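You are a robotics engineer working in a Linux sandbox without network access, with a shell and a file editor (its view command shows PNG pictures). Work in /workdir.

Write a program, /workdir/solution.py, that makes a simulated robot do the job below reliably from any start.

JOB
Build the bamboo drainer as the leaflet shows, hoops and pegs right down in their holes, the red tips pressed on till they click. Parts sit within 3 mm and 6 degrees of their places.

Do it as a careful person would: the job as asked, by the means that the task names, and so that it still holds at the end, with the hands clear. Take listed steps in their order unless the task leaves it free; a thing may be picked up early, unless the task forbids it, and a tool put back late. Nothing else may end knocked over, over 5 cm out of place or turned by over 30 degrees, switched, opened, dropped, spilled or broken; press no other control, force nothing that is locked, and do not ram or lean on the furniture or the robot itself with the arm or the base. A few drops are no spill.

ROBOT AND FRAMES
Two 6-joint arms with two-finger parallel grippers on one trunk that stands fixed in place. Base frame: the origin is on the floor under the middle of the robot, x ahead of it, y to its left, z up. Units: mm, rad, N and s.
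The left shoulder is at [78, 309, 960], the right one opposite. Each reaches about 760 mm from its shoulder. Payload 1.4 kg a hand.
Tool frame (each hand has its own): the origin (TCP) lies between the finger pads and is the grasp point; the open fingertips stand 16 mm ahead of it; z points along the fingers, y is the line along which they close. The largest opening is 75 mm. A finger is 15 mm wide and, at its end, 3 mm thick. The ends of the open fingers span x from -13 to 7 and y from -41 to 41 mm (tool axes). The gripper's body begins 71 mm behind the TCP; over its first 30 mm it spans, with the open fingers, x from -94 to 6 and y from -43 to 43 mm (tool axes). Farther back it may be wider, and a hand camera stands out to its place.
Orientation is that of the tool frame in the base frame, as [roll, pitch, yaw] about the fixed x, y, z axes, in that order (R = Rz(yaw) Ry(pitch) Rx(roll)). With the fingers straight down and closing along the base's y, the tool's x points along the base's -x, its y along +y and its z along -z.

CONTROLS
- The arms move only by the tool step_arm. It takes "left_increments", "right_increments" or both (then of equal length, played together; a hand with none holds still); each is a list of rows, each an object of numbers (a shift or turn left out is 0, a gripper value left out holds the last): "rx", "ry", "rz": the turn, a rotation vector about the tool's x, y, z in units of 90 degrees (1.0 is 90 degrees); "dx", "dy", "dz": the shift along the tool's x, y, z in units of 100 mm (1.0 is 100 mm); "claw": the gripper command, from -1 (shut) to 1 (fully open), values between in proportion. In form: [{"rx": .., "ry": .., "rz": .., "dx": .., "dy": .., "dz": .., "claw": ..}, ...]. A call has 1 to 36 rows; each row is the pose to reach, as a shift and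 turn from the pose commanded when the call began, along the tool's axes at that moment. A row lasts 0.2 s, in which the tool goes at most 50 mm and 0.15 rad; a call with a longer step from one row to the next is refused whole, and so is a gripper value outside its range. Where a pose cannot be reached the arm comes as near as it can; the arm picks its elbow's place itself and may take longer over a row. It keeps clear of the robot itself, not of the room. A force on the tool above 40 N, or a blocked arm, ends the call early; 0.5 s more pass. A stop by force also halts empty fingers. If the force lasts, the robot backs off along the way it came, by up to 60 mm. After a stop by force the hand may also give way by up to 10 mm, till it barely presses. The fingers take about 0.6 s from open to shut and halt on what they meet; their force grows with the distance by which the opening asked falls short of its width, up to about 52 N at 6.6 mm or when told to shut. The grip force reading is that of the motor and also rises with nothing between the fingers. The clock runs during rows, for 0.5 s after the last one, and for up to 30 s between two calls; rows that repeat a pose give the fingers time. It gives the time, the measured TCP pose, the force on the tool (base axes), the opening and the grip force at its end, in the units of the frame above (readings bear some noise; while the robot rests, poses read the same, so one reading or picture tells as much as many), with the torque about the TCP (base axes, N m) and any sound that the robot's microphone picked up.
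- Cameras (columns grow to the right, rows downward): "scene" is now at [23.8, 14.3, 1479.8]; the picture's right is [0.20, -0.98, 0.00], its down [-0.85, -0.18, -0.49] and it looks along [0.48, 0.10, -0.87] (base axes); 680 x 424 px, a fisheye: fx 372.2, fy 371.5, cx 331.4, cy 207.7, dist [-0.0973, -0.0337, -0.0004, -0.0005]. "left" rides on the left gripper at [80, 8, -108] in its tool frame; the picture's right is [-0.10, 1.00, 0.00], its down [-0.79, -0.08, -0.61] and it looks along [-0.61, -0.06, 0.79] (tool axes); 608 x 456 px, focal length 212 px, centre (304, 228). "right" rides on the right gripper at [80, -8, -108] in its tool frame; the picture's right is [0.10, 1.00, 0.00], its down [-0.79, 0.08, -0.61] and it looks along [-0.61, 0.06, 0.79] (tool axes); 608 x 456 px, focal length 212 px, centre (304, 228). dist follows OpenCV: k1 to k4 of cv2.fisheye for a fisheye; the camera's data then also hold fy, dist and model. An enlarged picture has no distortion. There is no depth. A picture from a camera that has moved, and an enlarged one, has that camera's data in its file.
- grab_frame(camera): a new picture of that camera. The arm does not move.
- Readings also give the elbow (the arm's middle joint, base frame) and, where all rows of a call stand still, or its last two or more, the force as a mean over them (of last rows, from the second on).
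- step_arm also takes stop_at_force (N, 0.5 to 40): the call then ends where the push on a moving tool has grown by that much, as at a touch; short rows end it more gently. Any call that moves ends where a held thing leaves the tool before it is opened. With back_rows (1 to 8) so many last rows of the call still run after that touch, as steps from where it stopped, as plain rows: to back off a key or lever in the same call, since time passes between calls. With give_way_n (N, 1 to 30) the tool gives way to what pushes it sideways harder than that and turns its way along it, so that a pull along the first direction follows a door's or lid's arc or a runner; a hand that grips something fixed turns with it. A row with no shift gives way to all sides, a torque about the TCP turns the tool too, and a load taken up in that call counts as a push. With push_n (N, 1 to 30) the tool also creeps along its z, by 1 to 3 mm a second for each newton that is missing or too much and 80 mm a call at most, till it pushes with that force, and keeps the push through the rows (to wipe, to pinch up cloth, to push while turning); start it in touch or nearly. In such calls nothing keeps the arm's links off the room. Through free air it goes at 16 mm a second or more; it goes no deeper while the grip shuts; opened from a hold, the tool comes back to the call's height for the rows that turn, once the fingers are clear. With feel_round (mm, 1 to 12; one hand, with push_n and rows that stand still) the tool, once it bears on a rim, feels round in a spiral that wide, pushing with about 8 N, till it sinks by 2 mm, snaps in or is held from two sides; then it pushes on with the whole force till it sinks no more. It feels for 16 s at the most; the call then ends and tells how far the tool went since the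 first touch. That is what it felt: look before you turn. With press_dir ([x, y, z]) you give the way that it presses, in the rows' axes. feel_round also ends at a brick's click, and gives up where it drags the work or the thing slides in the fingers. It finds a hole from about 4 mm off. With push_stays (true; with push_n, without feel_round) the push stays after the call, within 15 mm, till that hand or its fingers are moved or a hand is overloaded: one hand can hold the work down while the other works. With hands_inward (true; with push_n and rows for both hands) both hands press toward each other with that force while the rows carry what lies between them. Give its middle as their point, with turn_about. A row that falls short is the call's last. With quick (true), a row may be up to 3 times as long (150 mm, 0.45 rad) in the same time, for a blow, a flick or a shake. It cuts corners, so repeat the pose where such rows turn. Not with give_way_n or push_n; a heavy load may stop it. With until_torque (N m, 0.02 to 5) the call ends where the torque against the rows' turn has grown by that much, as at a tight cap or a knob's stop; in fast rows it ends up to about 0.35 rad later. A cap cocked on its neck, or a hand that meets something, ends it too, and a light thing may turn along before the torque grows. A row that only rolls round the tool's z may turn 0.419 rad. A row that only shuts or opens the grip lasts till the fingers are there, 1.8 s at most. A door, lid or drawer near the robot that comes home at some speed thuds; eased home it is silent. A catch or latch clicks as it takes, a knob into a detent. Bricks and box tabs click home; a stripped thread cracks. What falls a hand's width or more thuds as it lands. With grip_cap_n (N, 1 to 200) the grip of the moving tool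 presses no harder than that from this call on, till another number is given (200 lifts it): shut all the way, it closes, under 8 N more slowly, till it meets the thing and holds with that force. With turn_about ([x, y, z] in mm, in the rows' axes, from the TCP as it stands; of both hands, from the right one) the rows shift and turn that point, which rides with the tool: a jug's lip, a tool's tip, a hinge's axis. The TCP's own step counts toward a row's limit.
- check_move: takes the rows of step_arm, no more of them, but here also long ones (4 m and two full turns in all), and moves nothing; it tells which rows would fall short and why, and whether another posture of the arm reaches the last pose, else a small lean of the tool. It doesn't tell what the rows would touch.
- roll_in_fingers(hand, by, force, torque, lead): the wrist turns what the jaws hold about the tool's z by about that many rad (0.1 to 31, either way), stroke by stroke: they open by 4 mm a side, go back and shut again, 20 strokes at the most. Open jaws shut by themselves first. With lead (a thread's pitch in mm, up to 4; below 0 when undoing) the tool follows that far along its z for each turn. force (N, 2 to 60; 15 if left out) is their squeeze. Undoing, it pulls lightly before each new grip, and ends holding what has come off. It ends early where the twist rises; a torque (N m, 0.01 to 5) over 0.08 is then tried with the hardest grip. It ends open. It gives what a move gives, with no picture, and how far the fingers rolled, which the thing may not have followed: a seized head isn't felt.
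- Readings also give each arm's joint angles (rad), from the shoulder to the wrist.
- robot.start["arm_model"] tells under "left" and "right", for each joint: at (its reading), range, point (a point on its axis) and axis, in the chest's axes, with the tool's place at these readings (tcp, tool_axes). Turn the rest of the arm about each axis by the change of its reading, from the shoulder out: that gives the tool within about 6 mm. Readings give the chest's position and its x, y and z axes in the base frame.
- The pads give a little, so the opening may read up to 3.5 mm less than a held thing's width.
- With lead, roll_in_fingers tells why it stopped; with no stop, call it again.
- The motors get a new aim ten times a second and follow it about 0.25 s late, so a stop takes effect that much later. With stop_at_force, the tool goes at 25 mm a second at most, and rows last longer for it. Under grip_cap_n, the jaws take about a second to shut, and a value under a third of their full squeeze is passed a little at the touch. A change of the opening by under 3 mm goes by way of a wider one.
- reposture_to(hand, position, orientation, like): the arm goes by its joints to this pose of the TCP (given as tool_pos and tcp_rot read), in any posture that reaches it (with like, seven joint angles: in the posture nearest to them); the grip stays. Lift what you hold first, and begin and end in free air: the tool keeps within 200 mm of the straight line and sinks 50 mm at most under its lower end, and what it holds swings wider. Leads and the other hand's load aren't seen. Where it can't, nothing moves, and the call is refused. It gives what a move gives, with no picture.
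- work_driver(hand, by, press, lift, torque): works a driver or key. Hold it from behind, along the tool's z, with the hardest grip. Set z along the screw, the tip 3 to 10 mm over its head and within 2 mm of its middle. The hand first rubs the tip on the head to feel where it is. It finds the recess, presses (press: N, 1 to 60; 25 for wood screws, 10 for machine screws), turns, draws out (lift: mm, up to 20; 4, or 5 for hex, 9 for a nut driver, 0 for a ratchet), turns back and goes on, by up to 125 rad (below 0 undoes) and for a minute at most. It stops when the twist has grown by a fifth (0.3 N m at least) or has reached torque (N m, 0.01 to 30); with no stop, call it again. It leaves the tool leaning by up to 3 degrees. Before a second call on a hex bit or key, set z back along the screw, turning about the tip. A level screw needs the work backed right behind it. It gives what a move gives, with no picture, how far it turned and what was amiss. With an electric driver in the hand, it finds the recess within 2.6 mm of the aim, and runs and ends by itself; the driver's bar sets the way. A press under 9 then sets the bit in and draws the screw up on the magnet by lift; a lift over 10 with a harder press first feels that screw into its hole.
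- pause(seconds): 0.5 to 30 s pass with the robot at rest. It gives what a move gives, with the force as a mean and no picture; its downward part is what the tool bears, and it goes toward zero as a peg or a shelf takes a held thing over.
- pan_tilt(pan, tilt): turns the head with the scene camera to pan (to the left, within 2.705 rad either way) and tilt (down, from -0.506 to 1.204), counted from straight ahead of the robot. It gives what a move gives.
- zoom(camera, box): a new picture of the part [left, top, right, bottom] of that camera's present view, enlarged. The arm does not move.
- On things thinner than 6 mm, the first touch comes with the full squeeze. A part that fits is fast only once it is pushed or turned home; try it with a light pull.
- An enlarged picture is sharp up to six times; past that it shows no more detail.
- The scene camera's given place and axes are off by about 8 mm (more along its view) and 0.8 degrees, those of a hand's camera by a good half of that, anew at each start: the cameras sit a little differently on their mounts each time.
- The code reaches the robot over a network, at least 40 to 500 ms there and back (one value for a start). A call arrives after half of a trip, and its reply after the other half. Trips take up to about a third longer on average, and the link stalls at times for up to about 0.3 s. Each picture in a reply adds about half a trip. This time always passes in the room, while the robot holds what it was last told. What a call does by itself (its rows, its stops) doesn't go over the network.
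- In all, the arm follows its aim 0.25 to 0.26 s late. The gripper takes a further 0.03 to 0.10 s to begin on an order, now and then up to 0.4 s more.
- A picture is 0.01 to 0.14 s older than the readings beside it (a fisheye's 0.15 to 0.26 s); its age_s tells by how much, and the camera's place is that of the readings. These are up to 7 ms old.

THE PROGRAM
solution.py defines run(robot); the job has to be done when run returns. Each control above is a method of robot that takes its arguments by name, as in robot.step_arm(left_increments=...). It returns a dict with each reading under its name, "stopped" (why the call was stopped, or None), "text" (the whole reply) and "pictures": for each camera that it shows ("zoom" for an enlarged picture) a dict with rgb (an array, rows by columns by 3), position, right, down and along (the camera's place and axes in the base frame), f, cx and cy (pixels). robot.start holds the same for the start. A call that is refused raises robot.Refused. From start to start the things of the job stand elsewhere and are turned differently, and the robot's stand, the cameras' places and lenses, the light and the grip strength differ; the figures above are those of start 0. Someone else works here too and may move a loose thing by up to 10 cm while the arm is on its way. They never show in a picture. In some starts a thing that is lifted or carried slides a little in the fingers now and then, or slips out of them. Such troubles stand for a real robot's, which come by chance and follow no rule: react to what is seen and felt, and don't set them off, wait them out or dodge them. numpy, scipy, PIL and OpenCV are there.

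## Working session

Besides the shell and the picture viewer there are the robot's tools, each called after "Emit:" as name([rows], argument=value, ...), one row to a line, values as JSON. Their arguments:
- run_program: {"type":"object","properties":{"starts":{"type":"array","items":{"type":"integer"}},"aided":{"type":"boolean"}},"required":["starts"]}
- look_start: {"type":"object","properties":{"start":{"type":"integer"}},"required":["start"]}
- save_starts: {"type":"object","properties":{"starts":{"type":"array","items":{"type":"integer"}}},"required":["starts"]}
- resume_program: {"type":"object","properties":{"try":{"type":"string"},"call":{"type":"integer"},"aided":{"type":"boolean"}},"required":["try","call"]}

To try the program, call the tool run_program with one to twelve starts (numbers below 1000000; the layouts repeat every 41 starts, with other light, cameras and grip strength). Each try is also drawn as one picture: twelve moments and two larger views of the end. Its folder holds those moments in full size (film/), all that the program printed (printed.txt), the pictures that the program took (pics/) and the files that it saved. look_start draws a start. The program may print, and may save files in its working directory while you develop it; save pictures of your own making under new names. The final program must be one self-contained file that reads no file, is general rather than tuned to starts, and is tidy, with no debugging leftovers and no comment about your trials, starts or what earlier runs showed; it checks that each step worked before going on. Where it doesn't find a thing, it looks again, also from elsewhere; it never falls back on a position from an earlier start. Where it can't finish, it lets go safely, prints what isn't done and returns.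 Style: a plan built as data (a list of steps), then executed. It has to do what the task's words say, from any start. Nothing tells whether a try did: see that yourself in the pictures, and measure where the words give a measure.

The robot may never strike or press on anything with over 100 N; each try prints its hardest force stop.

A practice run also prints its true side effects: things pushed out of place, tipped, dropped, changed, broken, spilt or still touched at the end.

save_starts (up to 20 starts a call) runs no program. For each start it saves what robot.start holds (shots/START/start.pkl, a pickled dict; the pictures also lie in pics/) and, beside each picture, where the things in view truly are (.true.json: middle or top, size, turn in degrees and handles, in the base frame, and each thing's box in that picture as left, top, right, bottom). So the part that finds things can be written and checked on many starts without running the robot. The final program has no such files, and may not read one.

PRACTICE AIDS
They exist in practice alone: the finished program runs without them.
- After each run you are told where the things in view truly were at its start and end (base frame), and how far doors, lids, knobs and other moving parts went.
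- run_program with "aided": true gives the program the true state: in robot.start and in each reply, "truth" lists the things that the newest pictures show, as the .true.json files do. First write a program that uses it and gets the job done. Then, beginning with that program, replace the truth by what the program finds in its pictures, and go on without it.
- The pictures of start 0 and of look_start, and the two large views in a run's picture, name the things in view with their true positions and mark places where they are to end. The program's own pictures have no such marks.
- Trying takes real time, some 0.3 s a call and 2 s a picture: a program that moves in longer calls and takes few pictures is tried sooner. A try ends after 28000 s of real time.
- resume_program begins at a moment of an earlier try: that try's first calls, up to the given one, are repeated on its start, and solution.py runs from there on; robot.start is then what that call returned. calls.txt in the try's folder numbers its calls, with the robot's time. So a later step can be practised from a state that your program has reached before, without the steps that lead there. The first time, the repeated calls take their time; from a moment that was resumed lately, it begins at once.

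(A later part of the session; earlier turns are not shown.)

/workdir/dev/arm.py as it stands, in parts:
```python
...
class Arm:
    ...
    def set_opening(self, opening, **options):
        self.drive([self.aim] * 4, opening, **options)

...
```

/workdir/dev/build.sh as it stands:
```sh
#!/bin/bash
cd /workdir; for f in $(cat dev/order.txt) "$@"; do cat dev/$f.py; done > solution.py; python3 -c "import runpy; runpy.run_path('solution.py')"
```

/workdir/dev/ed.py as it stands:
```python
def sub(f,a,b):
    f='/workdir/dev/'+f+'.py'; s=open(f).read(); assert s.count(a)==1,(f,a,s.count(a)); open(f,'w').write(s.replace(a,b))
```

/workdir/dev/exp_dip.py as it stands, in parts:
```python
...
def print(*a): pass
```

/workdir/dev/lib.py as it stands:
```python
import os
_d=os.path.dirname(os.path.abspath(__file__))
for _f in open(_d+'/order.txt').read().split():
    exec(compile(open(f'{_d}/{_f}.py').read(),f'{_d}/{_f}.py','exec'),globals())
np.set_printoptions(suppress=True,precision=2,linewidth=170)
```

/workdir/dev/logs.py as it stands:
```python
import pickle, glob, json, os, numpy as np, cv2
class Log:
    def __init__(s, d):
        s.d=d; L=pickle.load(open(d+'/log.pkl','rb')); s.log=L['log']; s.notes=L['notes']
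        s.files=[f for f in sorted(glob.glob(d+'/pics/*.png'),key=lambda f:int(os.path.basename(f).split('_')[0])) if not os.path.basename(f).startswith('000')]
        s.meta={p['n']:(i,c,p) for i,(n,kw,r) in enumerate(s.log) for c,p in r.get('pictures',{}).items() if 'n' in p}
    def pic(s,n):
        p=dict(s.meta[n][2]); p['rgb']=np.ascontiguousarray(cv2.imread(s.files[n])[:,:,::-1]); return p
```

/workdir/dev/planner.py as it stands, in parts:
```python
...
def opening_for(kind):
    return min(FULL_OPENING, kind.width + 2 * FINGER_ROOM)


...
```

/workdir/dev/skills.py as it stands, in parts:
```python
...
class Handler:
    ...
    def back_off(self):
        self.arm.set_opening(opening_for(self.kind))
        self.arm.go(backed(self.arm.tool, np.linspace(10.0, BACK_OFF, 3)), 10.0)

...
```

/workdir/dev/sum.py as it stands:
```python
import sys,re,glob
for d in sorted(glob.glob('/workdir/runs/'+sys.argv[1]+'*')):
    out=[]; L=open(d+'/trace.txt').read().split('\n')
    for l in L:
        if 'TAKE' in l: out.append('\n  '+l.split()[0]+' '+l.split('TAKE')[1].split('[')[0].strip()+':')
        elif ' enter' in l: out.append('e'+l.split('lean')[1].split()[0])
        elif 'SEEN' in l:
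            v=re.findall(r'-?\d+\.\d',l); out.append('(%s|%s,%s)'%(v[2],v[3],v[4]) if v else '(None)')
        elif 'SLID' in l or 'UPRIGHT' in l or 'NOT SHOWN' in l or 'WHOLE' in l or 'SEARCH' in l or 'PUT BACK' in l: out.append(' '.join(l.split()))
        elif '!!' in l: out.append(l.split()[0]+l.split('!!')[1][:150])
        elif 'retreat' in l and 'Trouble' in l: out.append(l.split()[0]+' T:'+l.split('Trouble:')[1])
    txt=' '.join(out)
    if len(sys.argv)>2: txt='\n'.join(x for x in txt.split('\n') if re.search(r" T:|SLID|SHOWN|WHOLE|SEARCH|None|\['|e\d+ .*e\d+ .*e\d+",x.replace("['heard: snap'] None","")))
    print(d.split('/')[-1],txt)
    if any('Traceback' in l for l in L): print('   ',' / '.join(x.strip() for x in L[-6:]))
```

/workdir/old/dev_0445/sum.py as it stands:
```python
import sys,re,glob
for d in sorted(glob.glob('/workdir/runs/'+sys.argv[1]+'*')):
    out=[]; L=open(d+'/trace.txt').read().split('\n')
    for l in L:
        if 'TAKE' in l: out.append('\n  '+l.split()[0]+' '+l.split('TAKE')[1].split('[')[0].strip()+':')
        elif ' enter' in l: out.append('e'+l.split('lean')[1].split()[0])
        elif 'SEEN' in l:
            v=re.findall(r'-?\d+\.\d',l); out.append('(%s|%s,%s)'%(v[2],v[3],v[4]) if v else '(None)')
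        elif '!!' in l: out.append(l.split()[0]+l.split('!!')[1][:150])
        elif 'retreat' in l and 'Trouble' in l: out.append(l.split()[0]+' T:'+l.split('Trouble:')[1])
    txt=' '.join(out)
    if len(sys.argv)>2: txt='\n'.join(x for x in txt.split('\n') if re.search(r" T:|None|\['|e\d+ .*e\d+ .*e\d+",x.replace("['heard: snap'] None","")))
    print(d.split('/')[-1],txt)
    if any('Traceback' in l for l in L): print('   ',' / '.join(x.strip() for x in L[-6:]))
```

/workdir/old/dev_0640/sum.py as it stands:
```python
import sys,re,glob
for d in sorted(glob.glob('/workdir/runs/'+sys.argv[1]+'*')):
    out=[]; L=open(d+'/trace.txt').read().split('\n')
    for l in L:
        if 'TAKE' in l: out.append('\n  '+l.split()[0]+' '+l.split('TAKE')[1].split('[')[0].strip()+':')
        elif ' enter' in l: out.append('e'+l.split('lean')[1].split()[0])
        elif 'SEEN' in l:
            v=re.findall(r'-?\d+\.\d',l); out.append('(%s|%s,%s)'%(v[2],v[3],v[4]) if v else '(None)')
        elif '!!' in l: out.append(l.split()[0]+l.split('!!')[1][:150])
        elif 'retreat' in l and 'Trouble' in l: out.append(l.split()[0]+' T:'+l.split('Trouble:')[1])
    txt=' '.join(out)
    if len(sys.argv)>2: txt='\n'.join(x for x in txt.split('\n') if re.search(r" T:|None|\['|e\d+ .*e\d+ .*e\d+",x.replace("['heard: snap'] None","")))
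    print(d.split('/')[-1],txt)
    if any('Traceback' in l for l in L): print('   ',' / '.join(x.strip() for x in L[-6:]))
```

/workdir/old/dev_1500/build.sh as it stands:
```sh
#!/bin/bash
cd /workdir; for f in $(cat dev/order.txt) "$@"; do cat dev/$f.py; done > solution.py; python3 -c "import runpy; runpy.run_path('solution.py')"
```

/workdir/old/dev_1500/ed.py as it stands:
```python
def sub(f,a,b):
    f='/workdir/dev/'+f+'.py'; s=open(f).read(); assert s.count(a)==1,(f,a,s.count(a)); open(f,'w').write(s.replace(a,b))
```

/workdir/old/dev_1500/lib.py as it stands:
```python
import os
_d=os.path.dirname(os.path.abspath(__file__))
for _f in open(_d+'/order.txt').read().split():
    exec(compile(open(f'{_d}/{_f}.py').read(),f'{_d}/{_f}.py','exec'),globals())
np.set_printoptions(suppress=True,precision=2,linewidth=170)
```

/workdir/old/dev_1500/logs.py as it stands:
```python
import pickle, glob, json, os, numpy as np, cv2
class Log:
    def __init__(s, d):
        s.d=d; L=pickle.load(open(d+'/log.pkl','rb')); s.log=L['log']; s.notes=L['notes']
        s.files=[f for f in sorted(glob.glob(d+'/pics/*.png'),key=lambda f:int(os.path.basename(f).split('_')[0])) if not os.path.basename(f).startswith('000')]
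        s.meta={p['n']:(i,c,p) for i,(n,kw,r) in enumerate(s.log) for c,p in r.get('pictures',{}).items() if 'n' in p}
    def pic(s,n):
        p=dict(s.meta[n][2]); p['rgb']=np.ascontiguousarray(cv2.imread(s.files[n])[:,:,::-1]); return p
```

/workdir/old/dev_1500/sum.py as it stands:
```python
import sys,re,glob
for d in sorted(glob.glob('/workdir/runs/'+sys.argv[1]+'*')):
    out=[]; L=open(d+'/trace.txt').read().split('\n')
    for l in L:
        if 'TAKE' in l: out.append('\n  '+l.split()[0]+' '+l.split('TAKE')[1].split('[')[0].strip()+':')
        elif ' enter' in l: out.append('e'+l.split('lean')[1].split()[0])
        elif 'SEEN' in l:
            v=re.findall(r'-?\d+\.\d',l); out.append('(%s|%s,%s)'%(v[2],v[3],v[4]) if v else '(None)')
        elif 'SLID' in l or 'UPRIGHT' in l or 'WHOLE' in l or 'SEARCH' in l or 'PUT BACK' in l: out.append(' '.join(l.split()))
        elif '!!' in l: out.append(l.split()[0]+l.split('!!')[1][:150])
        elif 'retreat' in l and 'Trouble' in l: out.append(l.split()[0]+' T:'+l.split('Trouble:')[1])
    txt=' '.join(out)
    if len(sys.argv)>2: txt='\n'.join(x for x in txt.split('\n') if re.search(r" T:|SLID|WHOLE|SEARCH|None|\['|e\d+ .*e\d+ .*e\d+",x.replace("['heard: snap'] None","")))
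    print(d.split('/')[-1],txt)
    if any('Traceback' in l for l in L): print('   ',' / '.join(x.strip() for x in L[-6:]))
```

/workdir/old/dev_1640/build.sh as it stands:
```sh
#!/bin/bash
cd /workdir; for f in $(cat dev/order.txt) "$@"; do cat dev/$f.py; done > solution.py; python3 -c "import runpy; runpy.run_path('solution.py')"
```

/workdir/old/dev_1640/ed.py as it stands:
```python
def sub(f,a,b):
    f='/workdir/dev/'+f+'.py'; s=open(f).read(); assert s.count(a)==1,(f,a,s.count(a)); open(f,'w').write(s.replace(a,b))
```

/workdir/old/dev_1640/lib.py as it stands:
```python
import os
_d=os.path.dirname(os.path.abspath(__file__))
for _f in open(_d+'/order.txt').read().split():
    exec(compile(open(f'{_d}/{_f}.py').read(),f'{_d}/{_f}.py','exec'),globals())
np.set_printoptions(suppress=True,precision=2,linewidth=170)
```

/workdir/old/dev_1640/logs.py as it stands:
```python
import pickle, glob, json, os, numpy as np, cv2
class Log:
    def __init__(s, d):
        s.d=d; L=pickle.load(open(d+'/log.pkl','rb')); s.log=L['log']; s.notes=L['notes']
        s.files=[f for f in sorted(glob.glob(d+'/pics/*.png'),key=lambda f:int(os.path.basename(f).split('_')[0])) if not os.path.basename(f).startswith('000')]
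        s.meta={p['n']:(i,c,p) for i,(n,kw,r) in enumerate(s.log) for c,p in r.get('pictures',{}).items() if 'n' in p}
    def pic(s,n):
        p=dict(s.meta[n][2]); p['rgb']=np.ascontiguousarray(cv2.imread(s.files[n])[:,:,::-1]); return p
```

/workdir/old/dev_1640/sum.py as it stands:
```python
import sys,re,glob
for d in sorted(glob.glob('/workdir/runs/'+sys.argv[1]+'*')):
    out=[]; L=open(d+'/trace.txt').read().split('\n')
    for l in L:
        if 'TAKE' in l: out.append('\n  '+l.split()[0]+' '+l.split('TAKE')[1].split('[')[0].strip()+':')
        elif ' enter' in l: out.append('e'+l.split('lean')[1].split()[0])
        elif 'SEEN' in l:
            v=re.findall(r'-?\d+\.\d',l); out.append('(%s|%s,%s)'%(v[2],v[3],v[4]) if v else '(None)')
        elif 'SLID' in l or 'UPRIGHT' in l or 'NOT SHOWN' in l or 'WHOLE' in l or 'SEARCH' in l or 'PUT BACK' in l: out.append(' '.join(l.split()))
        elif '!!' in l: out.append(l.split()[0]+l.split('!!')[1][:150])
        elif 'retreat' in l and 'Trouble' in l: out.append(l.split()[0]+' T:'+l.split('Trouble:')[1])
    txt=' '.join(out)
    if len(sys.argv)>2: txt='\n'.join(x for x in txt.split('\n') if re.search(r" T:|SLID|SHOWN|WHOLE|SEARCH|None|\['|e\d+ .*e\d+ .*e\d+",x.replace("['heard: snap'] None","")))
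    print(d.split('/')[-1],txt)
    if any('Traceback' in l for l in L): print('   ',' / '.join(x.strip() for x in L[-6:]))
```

```bash
cd /workdir && cat > dev/ups.py <<'EOF'
import sys,glob,re,numpy as np
num=lambda s:[float(x) for x in re.findall(r'-?\d+\.\d+',s)]
first=[]
for a in sys.argv[1:]:
  for d in sorted(glob.glob('runs/'+a+'*')):
    seqs=[]
    for l in open(d+'/trace.txt'):
        if 'TAKE' in l: seqs.append([l.split('TAKE')[1].split('[')[0].strip(),[],None,None])
        elif not seqs or 'hoop' not in seqs[-1][0]: continue
        elif ' enter' in l: seqs[-1][2]=l.split()[3]; seqs[-1][1]=[]
        elif 'SEEN' in l and 'None' not in l: v=num(l); seqs[-1][1].append('%.1f'%np.hypot(v[3],v[4])); 
        elif 'UPRIGHT' in l: seqs[-1][1].append('U')
    for k,s,lean,_ in seqs:
        if 'hoop' in k and len(s)>1:
            first.append((float(s[0]),float(s[1]),k[0]=='t'))
            if 'U' in s: print(d[5:].replace('start',''),k[:4],'L',lean,' '.join(s))
F=np.array(first)
for lo,hi in((0,.3),(.3,.6),(.6,1),(1,1.5),(1.5,9)):
    m=(F[:,0]>=lo)&(F[:,0]<hi); print('held tilt',lo,hi,'n',m.sum(),'fell',(F[m,1]>1.2).sum())
print('after release',np.histogram(F[:,1],[0,.3,.6,.9,1.2,1.8,2.4,9])[0], 'tall fell',(F[F[:,2]==1,1]>1.2).mean(),'low',(F[F[:,2]==0,1]>1.2).mean())
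EOF
python3 dev/ups.py 031 032 033 035
```

```text
031_100 tall L 31 1.5 3.0 U 1.9 U 1.5 U 1.9
031_101 tall L 33 1.4 2.8 U 0.1
031_101 low  L 27 1.8 2.3 U 2.5 U 0.1
031_82 tall L 44 2.7 2.7 U 1.9 U 0.2
031_82 low  L 39 0.8 2.8 U 0.4
031_86 tall L 29 0.6 1.7 U 2.4 U 0.1
031_86 tall L 21 0.8 1.8 U 1.6 U 0.1
031_87 tall L 6 0.5 2.1 U 1.9 U 1.9 U 2.0
031_87 tall L 4 1.5 2.1 U 2.6 U 0.4
031_89 tall L 16 0.3 1.4 U 2.4 U 0.2
031_89 low  L 20 0.2 2.5 U 0.1
031_91 tall L 6 0.3 2.9 U 3.0 U 2.3 U 0.2
031_91 tall L 7 0.4 2.9 U 3.0 U 3.0 U 0.2
031_94 tall L 68 0.4 1.9 U 3.5 U 4.5 U
031_94 tall L 14 0.7 1.7 U 2.6 U 0.1
031_94 tall L 50 1.5 2.6 U 2.6 U 2.1 U 0.2
031_94 low  L 46 0.6 3.0 U 3.2 U 3.1 U 0.2
031_96 tall L 58 2.5 2.7 U 2.1 U 2.4 U 0.1
031_96 tall L 50 0.3 3.1 U 0.2
031_96 low  L 38 1.8 1.7 U 0.2
031_98 tall L 7 0.2 2.8 U 0.0
031_99 tall L 17 0.7 1.4 U 0.2
032_123 tall L 53 1.3 1.5 U 2.0 U 2.9 U 0.1
032_135 tall L 61 0.5 1.6 U 2.4 U 2.8 U 2.9
032_135 tall L 51 0.6 2.7 U 2.7 U 2.9 U 3.0
033_164 tall L 44 1.5 2.0 U 0.1
033_164 low  L 40 2.2 2.2 U 0.1
033_176 tall L 51 2.1 2.7 U 1.6 U 2.4 U 0.2
033_178 tall L 57 1.5 1.3 U 0.3
033_178 tall L 50 0.4 1.8 U 0.1
033_20 tall L 35 0.4 1.8 U 0.1
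033_20 tall L 35 0.6 2.3 U 1.9 U 0.2
033_21 tall L 7 0.1 1.7 U 0.0
033_21 low  L 11 0.4 2.8 U 3.0 U 2.2 U 3.0
033_22 low  L 31 0.5 2.5 U 2.7 U 2.4 U 2.4
033_24 tall L 7 0.6 2.2 U 0.2
033_24 tall L 7 0.3 2.4 U 2.7 U 2.8 U 0.1
033_24 low  L 11 0.1 2.4 U 0.1
033_26 tall L 10 0.3 1.4 U 1.5 U 1.5 U 2.0
033_27 tall L 31 0.9 2.2 U 2.8 U 2.4 U 3.1
033_28 tall L 45 0.4 2.8 U 2.4 U 2.5 U 2.7
033_28 tall L 40 1.7 1.7 U 2.8 U 2.7 U 2.6
033_28 low  L 24 2.2 2.5 U 2.5 U 2.8 U 0.4
033_28 low  L 20 1.1 2.7 U 2.7 U 2.1 U 1.9
035_130 tall L 16 0.5 1.9 U 0.2
035_130 tall L 16 0.3 2.8 U 3.0 U 2.3 U 2.5 U 2.6
035_140 tall L 18 1.0 1.5 U 1.4 U 0.1
035_219 tall L 59 0.7 1.4 U 0.0
035_219 tall L 50 1.0 1.7 U 0.2
035_219 low  L 47 0.9 1.7 U 0.4
035_62 tall L 7 0.3 1.9 U 2.4 U 2.3 U 0.5
035_62 low  L 12 0.6 2.6 U 2.5 U 0.1
035_63 tall L 21 0.4 1.5 U 2.3 U 1.9 U 1.6 U 0.1
035_64 tall L 8 1.4 2.8 U 2.7 U 2.6 U 0.2
035_65 tall L 6 0.6 2.7 U 0.1
035_65 tall L 6 0.6 1.7 U 1.7 U 0.1
035_65 low  L 18 0.5 2.5 U 2.7 U 2.0 U 2.1 U 0.1
035_67 tall L 11 0.3 2.0 U 1.4 U 2.1 U 1.4 U 2.3
035_67 tall L 11 0.3 2.5 U 0.2
035_67 low  L 14 0.1 2.5 U 2.1 U 2.2 U 1.9 U 2.2
035_68 tall L 35 1.3 1.4 U 1.3 U 1.4 U 2.5 U 0.2
035_69 tall L 45 0.9 1.8 U 2.7 U 2.5 U 0.1
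035_69 tall L 39 1.4 1.4 U 1.3 U 2.1 U 2.7 U 0.1
035_69 low  L 32 2.2 2.9 U 2.4 U 2.5 U 0.2
held tilt 0 0.3 n 21 fell 5
held tilt 0.3 0.6 n 39 fell 21
held tilt 0.6 1 n 56 fell 17
held tilt 1 1.5 n 18 fell 8
held tilt 1.5 9 n 20 fell 14
after release [62 25  2  0 19 17 29] tall fell 0.6282051282051282 low 0.21052631578947367
```

```bash
cd /workdir && cat > dev/tilthist.py <<'EOF'
import sys,glob,re; sys.path.insert(0,'dev')
from lib import *
from logs import Log
for d in sorted(sum([glob.glob('runs/'+a+'*') for a in sys.argv[1:]],[])):
    L=Log(d); hist={}
    takes=[int(l.split()[0]) for l in open(d+'/trace.txt') if 'TAKE' in l]
    for i,(n,kw,r) in enumerate(L.log):
        for t in r.get('truth') or []:
            if 'plate hoop' in t['name'] and t['centre'][2] in ((805,806) if 'tall' in t['name'] else (787,788)) and abs(t['centre'][1])<270:
                key=next((k for k in hist if np.linalg.norm(np.array(k)-t['centre'])<12),tuple(t['centre']))
                h=hist.setdefault(key,[])
                if not h or h[-1][1]!=t['tilt']: h.append((i,t['tilt'],r.get('time')))
    print(d[5:],'takes',takes[:6])
    for k,h in hist.items():
        if len(h)>1: print('  ',[int(x) for x in k],' '.join('%d:%d'%x[:2] for x in h))
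EOF
python3 dev/tilthist.py 035_start67 035_start63 035_start68 031_start87 031_start100 033_start22 033_start26 033_start28| cut -c1-200
```

```text
031_start100 takes [91, 175, 217, 277, 319, 367]
   [387, -153, 806] 137:2 139:1 142:3 147:2 154:1 164:0 165:2 299:3
   [449, -140, 788] 261:1 267:2 268:0
031_start87 takes [87, 143, 217, 261, 307, 352]
   [323, 70, 805] 111:1 113:0 116:2 121:0 122:2 127:1 128:2 133:1 134:2 337:3
   [295, 83, 806] 187:1 189:2 190:3 193:2 196:3 200:1 201:3 207:0
033_start22 takes [91, 143, 183, 228, 358, 404]
   [506, 30, 806] 125:1 128:0 130:1 134:0
   [495, 0, 788] 319:1 325:2
033_start26 takes [85, 149, 189, 229, 272, 321]
   [493, 141, 805] 110:0 115:1 126:0 127:1 134:2 140:1 141:2 255:3
   [493, 173, 806] 175:2 177:1 181:0
   [494, 109, 788] 258:1 264:0
033_start28 takes [85, 173, 244, 317, 396, 436]
   [672, 26, 805] 139:2 140:1 142:0 145:3 151:2 152:3 157:2 158:3 164:1 165:3
   [642, 30, 806] 194:1 206:2 213:1 214:3 225:1 226:3
   [611, 34, 787] 272:1 275:2 276:3 289:0 290:3 308:1 309:0
   [578, 38, 787] 349:0 351:1 356:3 364:2 365:3 377:0 378:2 387:0 388:2 689:0
035_start63 takes [86, 173, 211, 270, 325, 367]
   [505, 30, 805] 116:0 123:1 134:2 141:0 146:2 155:1 156:2 163:1 164:0
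   [494, 1, 788] 308:1 310:0 311:1 317:0
035_start67 takes [87, 163, 212, 293, 336, 378]
   [493, 141, 805] 112:1 113:0 118:2 124:0 125:1 136:2 144:0 145:1 154:0 155:2 244:3
   [492, 173, 805] 191:0 196:2 203:1 204:0
   [495, 77, 787] 241:0 246:3 253:1 254:2 275:0 276:2 284:1 285:2 634:0
   [494, 109, 787] 321:0 323:1 328:0
035_start68 takes [84, 163, 210, 253, 295, 348]
   [432, -132, 806] 109:2 112:1 138:2 145:0 146:2 153:0
   [454, -109, 805] 196:1 199:0
   [500, -64, 787] 239:1 244:0
```

```bash
cd /workdir/dev && cat > /tmp/e3.py <<'EOF'
from ed import sub
sub('skills', '''        arm.set_opening(self.kind.width)
        self.back_off()
''', '''        self.back_off()
''')
sub('skills', '''"""A hoop has play in its holes.  The fingers go back to where it should stand, and close on it there."""''',
 '''"""A hoop has play in its holes.  The fingers go back to where it should stand, and steady it there."""''')
sub('skills', '''    def back_off(self):
        self.arm.set_opening(opening_for(self.kind))
''', '''    def back_off(self):
        """Lets the part come to rest between loose fingers, then opens them and draws back."""
        self.arm.set_opening(self.kind.width + LOOSE)
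        self.arm.set_opening(opening_for(self.kind))
''')
sub('skills', "LEAST_SUPPORT = 0.5\n", "LEAST_SUPPORT = 0.5\nLOOSE = 2.5                                   # the play of a part between fingers that only steady it\n")
sub('skills', "(0.0, 1.2, 1.2, 0.6)", "(0.0, 0.8, 0.8, 0.8)")
EOF
PYTHONPATH=. python3 /tmp/e3.py; cat > exp_hoops.py <<'EOF'

_mp = make_plan
def make_plan(base, arms): return _mp(base, arms)[:4]
EOF
cd ..; bash dev/build.sh rec dbg exp_hoops
```

```text
(no output)
```

Emit:
run_program(starts=[130,67,69,65,91,135], aided=true)

```text
start 130: the program ran to its end; ended at 465 s after 266 calls; force stops 0; side effects: none; picture: runs/036_start130/film.png
truly, at the start (base frame, mm): drainer base middle [499.0, 0.0, 758.0], turned -93.0 degrees; tall plate hoop middle [387.0, 317.0, 801.0], turned -91.0 degrees; tall plate hoop middle [386.0, 229.0, 801.0], turned -91.0 degrees; low plate hoop middle [388.0, 361.0, 783.0], turned -91.0 degrees; low plate hoop middle [387.0, 273.0, 783.0], turned -91.0 degrees; cutlery cup middle [523.0, 338.0, 805.0], turned -91.0 degrees; cup divider middle [491.0, 257.0, 815.0], turned 34.0 degrees; long cup peg middle [502.0, -264.0, 810.0], turned -91.0 degrees; long cup peg middle [501.0, -334.0, 810.0], turned -91.0 degrees; short cup peg middle [437.0, -264.0, 790.0], turned -91.0 degrees; short cup peg middle [436.0, -334.0, 790.0], turned -91.0 degrees; peg tip middle [385.0, -247.0, 770.0], turned 115.0 degrees; peg tip middle [398.0, -333.0, 770.0], turned -4.0 degrees; peg tip middle [320.0, -263.0, 770.0], turned 89.0 degrees; peg tip middle [319.0, -333.0, 770.0], turned 89.0 degrees; peg packing middle [417.0, -298.0, 750.0], turned -91.0 degrees
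truly, at the end (base frame, mm): drainer base middle [499.0, 0.0, 758.0], turned -93.0 degrees; tall plate hoop middle [506.0, 138.0, 805.0], turned -93.0 degrees; tall plate hoop middle [504.0, 107.0, 805.0], turned -93.0 degrees; low plate hoop middle [501.0, 43.0, 787.0], turned -93.0 degrees; low plate hoop middle [502.0, 74.0, 787.0], turned -92.0 degrees; cutlery cup middle [523.0, 338.0, 805.0], turned -91.0 degrees; cup divider middle [490.0, 257.0, 815.0], turned 34.0 degrees; long cup peg middle [502.0, -264.0, 810.0], turned -91.0 degrees; long cup peg middle [501.0, -334.0, 810.0], turned -91.0 degrees; short cup peg middle [437.0, -264.0, 790.0], turned -91.0 degrees; short cup peg middle [436.0, -334.0, 790.0], turned -91.0 degrees; peg tip middle [385.0, -247.0, 770.0], turned 115.0 degrees; peg tip middle [398.0, -333.0, 770.0], turned -4.0 degrees; peg tip middle [320.0, -263.0, 770.0], turned 89.0 degrees; peg tip middle [319.0, -333.0, 770.0], turned 89.0 degrees
The drainer is built.

start 67: the program ran to its end; ended at 514 s after 275 calls; force stops 0; side effects: none; picture: runs/036_start67/film.png
truly, at the start (base frame, mm): drainer base middle [496.0, 35.0, 758.0], turned -88.0 degrees; tall plate hoop middle [353.0, 365.0, 801.0], turned -83.0 degrees; tall plate hoop middle [364.0, 278.0, 801.0], turned -83.0 degrees; low plate hoop middle [347.0, 409.0, 783.0], turned -83.0 degrees; low plate hoop middle [358.0, 321.0, 783.0], turned -83.0 degrees; cutlery cup middle [510.0, 419.0, 805.0], turned -152.0 degrees; cup divider middle [484.0, 318.0, 815.0], turned -173.0 degrees; long cup peg middle [487.0, -230.0, 810.0], turned -60.0 degrees; long cup peg middle [522.0, -291.0, 810.0], turned -60.0 degrees; short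 cup peg middle [431.0, -263.0, 790.0], turned -60.0 degrees; short cup peg middle [466.0, -323.0, 790.0], turned -60.0 degrees; peg tip middle [374.0, -295.0, 770.0], turned 120.0 degrees; peg tip middle [429.0, -337.0, 770.0], turned -41.0 degrees; peg tip middle [331.0, -293.0, 770.0], turned 168.0 degrees; peg tip middle [385.0, -383.0, 770.0], turned -112.0 degrees; peg packing middle [431.0, -303.0, 750.0], turned -60.0 degrees
truly, at the end (base frame, mm): drainer base middle [496.0, 35.0, 758.0], turned -88.0 degrees; tall plate hoop middle [492.0, 173.0, 805.0], turned -88.0 degrees; tall plate hoop middle [493.0, 140.0, 805.0], turned -88.0 degrees; low plate hoop middle [495.0, 108.0, 787.0], turned -88.0 degrees; low plate hoop middle [495.0, 77.0, 787.0], turned -88.0 degrees; cutlery cup middle [510.0, 419.0, 805.0], turned -152.0 degrees; cup divider middle [483.0, 318.0, 815.0], turned -173.0 degrees; long cup peg middle [487.0, -230.0, 810.0], turned -60.0 degrees; long cup peg middle [522.0, -291.0, 810.0], turned -60.0 degrees; short cup peg middle [431.0, -263.0, 790.0], turned -60.0 degrees; short cup peg middle [466.0, -323.0, 790.0], turned -60.0 degrees; peg tip middle [374.0, -295.0, 770.0], turned 120.0 degrees; peg tip middle [429.0, -337.0, 770.0], turned -41.0 degrees; peg tip middle [331.0, -293.0, 770.0], turned 168.0 degrees; peg tip middle [385.0, -383.0, 770.0], turned -112.0 degrees
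The drainer is built.

start 69: the program ran to its end; ended at 1703 s after 915 calls; force stops 0; side effects: none; picture: runs/036_start69/film.png
truly, at the start (base frame, mm): drainer base middle [537.0, 43.0, 758.0], turned 173.0 degrees; tall plate hoop middle [483.0, 299.0, 801.0], turned -91.0 degrees; tall plate hoop middle [480.0, 211.0, 801.0], turned -91.0 degrees; low plate hoop middle [484.0, 343.0, 783.0], turned -91.0 degrees; low plate hoop middle [481.0, 255.0, 783.0], turned -91.0 degrees; cutlery cup middle [609.0, 318.0, 805.0], turned -101.0 degrees; cup divider middle [616.0, 229.0, 815.0], turned -91.0 degrees; long cup peg middle [625.0, -300.0, 810.0], turned -111.0 degrees; long cup peg middle [600.0, -366.0, 810.0], turned -111.0 degrees; short cup peg middle [564.0, -277.0, 790.0], turned -111.0 degrees; short cup peg middle [539.0, -342.0, 790.0], turned -111.0 degrees; peg tip middle [528.0, -273.0, 770.0], turned 61.0 degrees; peg tip middle [455.0, -235.0, 770.0], turned 69.0 degrees; peg tip middle [430.0, -301.0, 770.0], turned 69.0 degrees; peg packing middle [533.0, -303.0, 750.0], turned -111.0 degrees; hoop packing middle [542.0, 276.0, 750.0], turned -91.0 degrees
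truly, at the end (base frame, mm): drainer base middle [537.0, 43.0, 758.0], turned 173.0 degrees; tall plate hoop middle [642.0, 30.0, 805.0], turned 173.0 degrees; tall plate hoop middle [673.0, 26.0, 805.0], turned -7.0 degrees; low plate hoop middle [610.0, 34.0, 787.0], turned 173.0 degrees; low plate hoop middle [578.0, 38.0, 787.0], turned 173.0 degrees; cutlery cup middle [601.0, 303.0, 805.0], turned -98.0 degrees; cup divider middle [612.0, 215.0, 815.0], turned -88.0 degrees; long cup peg middle [625.0, -300.0, 810.0], turned -111.0 degrees; long cup peg middle [600.0, -366.0, 810.0], turned -111.0 degrees; short cup peg middle [564.0, -277.0, 790.0], turned -111.0 degrees; short cup peg middle [539.0, -342.0, 790.0], turned -111.0 degrees; peg tip middle [528.0, -273.0, 770.0], turned 61.0 degrees; peg tip middle [455.0, -235.0, 770.0], turned 69.0 degrees; peg tip middle [430.0, -301.0, 770.0], turned 69.0 degrees
Once more: the low hoop does not go into its place.
Once more: the low hoop does not go into its place.
The drainer is built.

start 65: the program ran to its end; ended at 602 s after 275 calls; force stops 0; side effects: none; picture: runs/036_start65/film.png
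truly, at the start (base frame, mm): drainer base middle [418.0, -52.0, 758.0], turned -1.0 degrees; tall plate hoop middle [422.0, 293.0, 801.0], turned -91.0 degrees; tall plate hoop middle [420.0, 205.0, 801.0], turned -91.0 degrees; low plate hoop middle [423.0, 337.0, 783.0], turned -91.0 degrees; low plate hoop middle [421.0, 249.0, 783.0], turned -91.0 degrees; cutlery cup middle [558.0, 313.0, 805.0], turned -91.0 degrees; cup divider middle [568.0, 204.0, 815.0], turned -50.0 degrees; long cup peg middle [519.0, -303.0, 810.0], turned -85.0 degrees; long cup peg middle [525.0, -373.0, 810.0], turned -85.0 degrees; short cup peg middle [455.0, -309.0, 790.0], turned -85.0 degrees; short cup peg middle [460.0, -379.0, 790.0], turned -85.0 degrees; peg tip middle [390.0, -314.0, 770.0], turned 95.0 degrees; peg tip middle [396.0, -384.0, 770.0], turned 95.0 degrees; peg tip middle [338.0, -319.0, 770.0], turned 95.0 degrees; peg tip middle [344.0, -388.0, 770.0], turned 95.0 degrees; peg packing middle [438.0, -345.0, 750.0], turned -85.0 degrees
truly, at the end (base frame, mm): drainer base middle [418.0, -52.0, 758.0], turned -1.0 degrees; tall plate hoop middle [312.0, -51.0, 805.0], turned 179.0 degrees; tall plate hoop middle [280.0, -50.0, 805.0], turned 179.0 degrees; low plate hoop middle [376.0, -51.0, 787.0], turned 179.0 degrees; low plate hoop middle [343.0, -51.0, 787.0], turned 179.0 degrees; cutlery cup middle [558.0, 313.0, 805.0], turned -91.0 degrees; cup divider middle [568.0, 204.0, 815.0], turned -50.0 degrees; long cup peg middle [519.0, -303.0, 810.0], turned -85.0 degrees; long cup peg middle [525.0, -373.0, 810.0], turned -85.0 degrees; short cup peg middle [455.0, -309.0, 790.0], turned -85.0 degrees; short cup peg middle [460.0, -379.0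, 790.0], turned -85.0 degrees; peg tip middle [390.0, -314.0, 770.0], turned 95.0 degrees; peg tip middle [396.0, -384.0, 770.0], turned 95.0 degrees; peg tip middle [338.0, -319.0, 770.0], turned 95.0 degrees; peg tip middle [344.0, -388.0, 770.0], turned 95.0 degrees
The drainer is built.

start 91: the program ran to its end; ended at 578 s after 271 calls; force stops 0; side effects: none; picture: runs/036_start91/film.png
truly, at the start (base frame, mm): drainer base middle [430.0, -61.0, 758.0], turned -7.0 degrees; tall plate hoop middle [375.0, 230.0, 801.0], turned -105.0 degrees; tall plate hoop middle [353.0, 145.0, 801.0], turned -105.0 degrees; low plate hoop middle [386.0, 272.0, 783.0], turned -105.0 degrees; low plate hoop middle [364.0, 187.0, 783.0], turned -105.0 degrees; cutlery cup middle [520.0, 213.0, 805.0], turned -60.0 degrees; cup divider middle [467.0, 112.0, 815.0], turned -156.0 degrees; long cup peg middle [486.0, -287.0, 810.0], turned -83.0 degrees; long cup peg middle [494.0, -356.0, 810.0], turned -83.0 degrees; short cup peg middle [422.0, -295.0, 790.0], turned -83.0 degrees; short cup peg middle [430.0, -364.0, 790.0], turned -83.0 degrees; peg tip middle [385.0, -297.0, 770.0], turned -180.0 degrees; peg tip middle [365.0, -372.0, 770.0], turned 97.0 degrees; peg tip middle [305.0, -309.0, 770.0], turned 97.0 degrees; peg tip middle [314.0, -378.0, 770.0], turned 97.0 degrees; peg packing middle [406.0, -332.0, 750.0], turned -83.0 degrees
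truly, at the end (base frame, mm): drainer base middle [430.0, -61.0, 758.0], turned -7.0 degrees; tall plate hoop middle [324.0, -48.0, 805.0], turned 173.0 degrees; tall plate hoop middle [293.0, -44.0, 805.0], turned 173.0 degrees; low plate hoop middle [388.0, -56.0, 787.0], turned 173.0 degrees; low plate hoop middle [356.0, -52.0, 787.0], turned 173.0 degrees; cutlery cup middle [520.0, 213.0, 805.0], turned -60.0 degrees; cup divider middle [467.0, 112.0, 815.0], turned -157.0 degrees; long cup peg middle [486.0, -287.0, 810.0], turned -83.0 degrees; long cup peg middle [494.0, -356.0, 810.0], turned -83.0 degrees; short cup peg middle [422.0, -295.0, 790.0], turned -83.0 degrees; short cup peg middle [430.0, -364.0, 790.0], turned -83.0 degrees; peg tip middle [385.0, -297.0, 770.0], turned -180.0 degrees; peg tip middle [365.0, -372.0, 770.0], turned 97.0 degrees; peg tip middle [305.0, -309.0, 770.0], turned 97.0 degrees; peg tip middle [314.0, -378.0, 770.0], turned 97.0 degrees
The drainer is built.

start 135: the program ran to its end; ended at 676 s after 350 calls; force stops 0; side effects: none; picture: runs/036_start135/film.png
truly, at the start (base frame, mm): drainer base middle [529.0, -75.0, 758.0], turned 99.0 degrees; tall plate hoop middle [421.0, 264.0, 801.0], turned -87.0 degrees; tall plate hoop middle [426.0, 176.0, 801.0], turned -87.0 degrees; low plate hoop middle [419.0, 308.0, 783.0], turned -87.0 degrees; low plate hoop middle [424.0, 220.0, 783.0], turned -87.0 degrees; cutlery cup middle [522.0, 305.0, 805.0], turned 53.0 degrees; cup divider middle [560.0, 204.0, 815.0], turned -87.0 degrees; long cup peg middle [571.0, -370.0, 810.0], turned -95.0 degrees; long cup peg middle [565.0, -440.0, 810.0], turned -95.0 degrees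; short cup peg middle [506.0, -364.0, 790.0], turned -95.0 degrees; short cup peg middle [500.0, -434.0, 790.0], turned -95.0 degrees; peg tip middle [441.0, -358.0, 770.0], turned 85.0 degrees; peg tip middle [438.0, -442.0, 770.0], turned 66.0 degrees; peg tip middle [390.0, -353.0, 770.0], turned 85.0 degrees; peg tip middle [383.0, -423.0, 770.0], turned 85.0 degrees; hoop packing middle [482.0, 245.0, 750.0], turned -87.0 degrees
truly, at the end (base frame, mm): drainer base middle [529.0, -75.0, 758.0], turned 99.0 degrees; tall plate hoop middle [552.0, -212.0, 805.0], turned -81.0 degrees; tall plate hoop middle [546.0, -180.0, 805.0], turned -81.0 degrees; low plate hoop middle [536.0, -117.0, 787.0], turned -81.0 degrees; low plate hoop middle [541.0, -147.0, 787.0], turned -81.0 degrees; cutlery cup middle [521.0, 306.0, 805.0], turned 52.0 degrees; cup divider middle [558.0, 204.0, 815.0], turned -87.0 degrees; long cup peg middle [571.0, -370.0, 810.0], turned -95.0 degrees; long cup peg middle [565.0, -440.0, 810.0], turned -95.0 degrees; short cup peg middle [506.0, -364.0, 790.0], turned -95.0 degrees; short cup peg middle [500.0, -434.0, 790.0], turned -95.0 degrees; peg tip middle [441.0, -358.0, 770.0], turned 85.0 degrees; peg tip middle [438.0, -442.0, 770.0], turned 66.0 degrees; peg tip middle [390.0, -353.0, 770.0], turned 85.0 degrees; peg tip middle [383.0, -423.0, 770.0], turned 85.0 degrees
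The drainer is built.
```

```bash
cd /workdir; python3 dev/ups.py 036; python3 dev/sum.py 036 x | cut -c1-260; python3 dev/fails.py 036_start69 | sed 's/, /,/g' | cut -c8-120 | head -24
```

```text
036_130 tall L 15 0.2 2.1 U 0.1
036_135 tall L 60 0.4 1.6 U 2.4 U 1.8 U 1.8 U 2.8
036_135 low  L 47 1.8 2.5 U 2.4 U 2.6 U 2.5 U 2.4
036_65 tall L 7 0.4 1.5 U 1.7 U 0.2
036_69 tall L 46 1.6 2.8 U 1.8 U 2.6 U 2.7 U 0.2
036_69 tall L 41 1.5 1.9 U 1.9 U 0.1
036_69 low  L 56 2.5 2.3 U 2.2 U 0.3
held tilt 0 0.3 n 9 fell 1
held tilt 0.3 0.6 n 7 fell 2
held tilt 0.6 1 n 3 fell 0
held tilt 1 1.5 n 0 fell 0
held tilt 1.5 9 n 5 fell 4
after release [13  4  0  0  2  3  2] tall fell 0.4166666666666667 low 0.16666666666666666
036_start130 
036_start135 
036_start65 
036_start67 
036_start69   86 tall hoop: e46 110 SLID [-2.7 0.1 2.7][0.4 -2.2 0.7] sup 0.89 (-0.4|0.4,1.5) (-0.6|-0.2,-2.8) 140 UPRIGHT (-0.1|0.4,1.8) 150 UPRIGHT (-0.1|0.4,2.6) 160 UPRIGHT (-0.1|0.4,2.7) 168 UPRIGHT (-0.4|0.1,-0.2) 
  255 low hoop: e32 e30 e30 312 SLID [-0.4 -3.2 1.5][-5.0 6.3 -0.8] sup 0.66 e32 e31 e32 e32 e36 e37 e38 469 T: the low hoop does not go into its place e38 e38 e38 e39 e39 e39 e39 e39 e40 e39 647 T: the low hoop does not go into its place 650 PUT BACK e39 e41 
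036_start91 
276 low ho 0 L 32 err [0.8,1.8,-0.6] bias [0.0,0.0] xy [0.3,1.2] h -2.9 pressed -0.7
294 low ho 1 L 30 err [0.3,1.5,-0.1] bias [0.1,-1.2] xy [7.7,-5.2] h -1.7 pressed -2.7
308 low ho 2 L 30 err [1.9,-6.3,-1.2] bias [0.1,-0.7] xy [6.1,-3.9] h 3.8 pressed 2.0
330 low ho 3 L 32 err [1.9,-6.6,-0.6] bias [-0.5,2.5] xy [2.6,1.8] h 5.3 pressed 2.7
356 low ho 4 L 31 err [1.7,-7.1,-2.1] bias [-0.7,3.6] xy [-0.4,-2.6] h 3.2 pressed 1.6
369 low ho 5 L 32 err [2.1,-6.2,-2.1] bias [-0.6,3.0] xy [8.4,0.7] h 1.8 pressed 1.0
382 low ho 6 L 32 err [2.4,-5.0,-2.1] bias [-0.4,2.1] xy [0.5,-4.0] h 0.9 pressed -0.4
406 low ho 7 L 36 err [2.4,-4.8,-1.6] bias [-0.3,1.4] xy [4.1,-6.1] h 1.4 pressed -0.3
428 low ho 8 L 37 err [2.8,-5.3,-2.6] bias [-0.3,1.6] xy [3.9,2.2] h 0.8 pressed -0.9
455 low ho 9 L 38 err [3.0,-4.7,-2.4] bias [-0.2,1.2] xy [1.9,-4.1] h 1.6 pressed -0.2
482 low ho 10 L 38 err [2.7,-4.8,-1.7] bias [0.0,0.0] xy [5.5,0.5] h 1.9 pressed 1.1
494 low ho 11 L 38 err [2.3,-4.7,-1.3] bias [-0.4,1.8] xy [3.3,-0.8] h 1.4 pressed -0.4
512 low ho 12 L 38 err [2.9,-4.9,-1.9] bias [-0.4,1.8] xy [4.7,-5.5] h 1.4 pressed -0.6
532 low ho 13 L 39 err [2.6,-4.6,-1.5] bias [-0.4,1.8] xy [4.4,-0.3] h 1.8 pressed 1.1
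546 low ho 14 L 39 err [2.4,-5.1,-2.0] bias [-0.5,2.0] xy [5.1,2.0] h 0.9 pressed -0.5
564 low ho 15 L 39 err [3.1,-5.2,-2.2] bias [-0.4,1.6] xy [5.4,-2.4] h 0.8 pressed -0.7
580 low ho 16 L 39 err [2.7,-5.4,-2.3] bias [-0.4,1.4] xy [1.9,-8.1] h 0.1 pressed -0.5
599 low ho 17 L 39 err [2.5,-4.6,-2.1] bias [-0.2,1.0] xy [4.7,-2.2] h 0.7 pressed -1.0
616 low ho 18 L 40 err [2.7,-5.5,-3.4] bias [-0.3,1.2] xy [5.0,0.2] h 0.6 pressed -0.8
633 low ho 19 L 39 err [3.2,-5.3,-3.5] bias [-0.3,1.2] xy [1.8,-4.7] h -0.2 pressed -1.9
656 low ho 20 L 39 err [2.6,2.6,-0.7] bias [0.0,0.0] xy [6.2,4.5] h 0.5 pressed -1.2
669 low ho 21 L 41 err [2.2,1.8,-1.5] bias [-0.8,-0.3] xy [2.7,-0.5] h -1.7 pressed -3.0
690 low ho 22 L 44 err [2.1,1.4,-1.9] bias [0.3,0.2] xy [5.3,1.8] h -2.9 pressed -4.9
708 low ho 23 L 44 err [2.3,2.4,-1.4] bias [1.3,0.6] xy [4.6,2.3] h -4.2 pressed -5.7
```

```bash
cd /workdir; ls dev; wc -l dev/*.py | tail -40; ls runs | tail -5
```

```text
arm.py
audit.py
build.sh
bundle.py
bundle2.py
bundle3.py
cal1.py
cal10.py
cal2.py
cal3.py
cal4.py
cal5.py
cal6.py
cal7.py
cal8.py
cal9.py
calib.py
core.py
dbg.py
depth1.py
depth2.py
diff1.py
drops.py
dry.py
ed.py
err.py
exp_cal.py
exp_close.py
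exp_dip.py
exp_drop.py
exp_drop2.py
exp_feel.py
exp_grip.py
exp_hoops.py
exp_micro.py
exp_rep.py
exp_spiral.py
exp_survey.py
fails.py
fake.py
feas.py
final.py
fing.py
fov.py
fric.py
fric2.py
geo1.py
geo2.py
geo3.py
geo4.py
geo5.py
geo6.py
geo7.py
gripgrid.py
hand.py
head.py
held.py
held2.py
inseat.py
job.py
kin0.py
lag.py
lean.py
lean2.py
lib.py
logs.py
micro.py
micro2.py
mini.py
mont.py
obs1.pkl
order.txt
ov.py
parts.py
planner.py
play.py
plot.py
rad.py
rec.py
refind.py
refind2.py
sags.py
seen.py
settles.py
skills.py
slide1.py
slide2.py
slide3.py
solids.py
stiff.py
stiff2.py
sum.py
survey.py
sv.py
synth.py
t1.py
t2.py
t5.py
t6.py
tiles.py
tilthist.py
tiltlog.py
tilts.py
tr.sh
tries.py
unused.py
ups.py
v1.py
v2.py
v3.py
v4.py
vision.py
why.py
why2.py
   145 dev/planner.py
    32 dev/play.py
     9 dev/plot.py
    22 dev/rad.py
    30 dev/rec.py
    57 dev/refind.py
    16 dev/refind2.py
    17 dev/sags.py
    23 dev/seen.py
    11 dev/settles.py
   372 dev/skills.py
    20 dev/slide1.py
    11 dev/slide2.py
    16 dev/slide3.py
   204 dev/solids.py
    28 dev/stiff.py
    17 dev/stiff2.py
    15 dev/sum.py
   395 dev/survey.py
    14 dev/sv.py
    56 dev/synth.py
     8 dev/t1.py
     4 dev/t2.py
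    16 dev/t5.py
    12 dev/t6.py
     7 dev/tiles.py
    15 dev/tilthist.py
     9 dev/tiltlog.py
    17 dev/tilts.py
     9 dev/tries.py
    21 dev/unused.py
    20 dev/ups.py
    11 dev/v1.py
    16 dev/v2.py
    15 dev/v3.py
    14 dev/v4.py
   189 dev/vision.py
    18 dev/why.py
    31 dev/why2.py
  4189 total
036_start135
036_start65
036_start67
036_start69
036_start91
```

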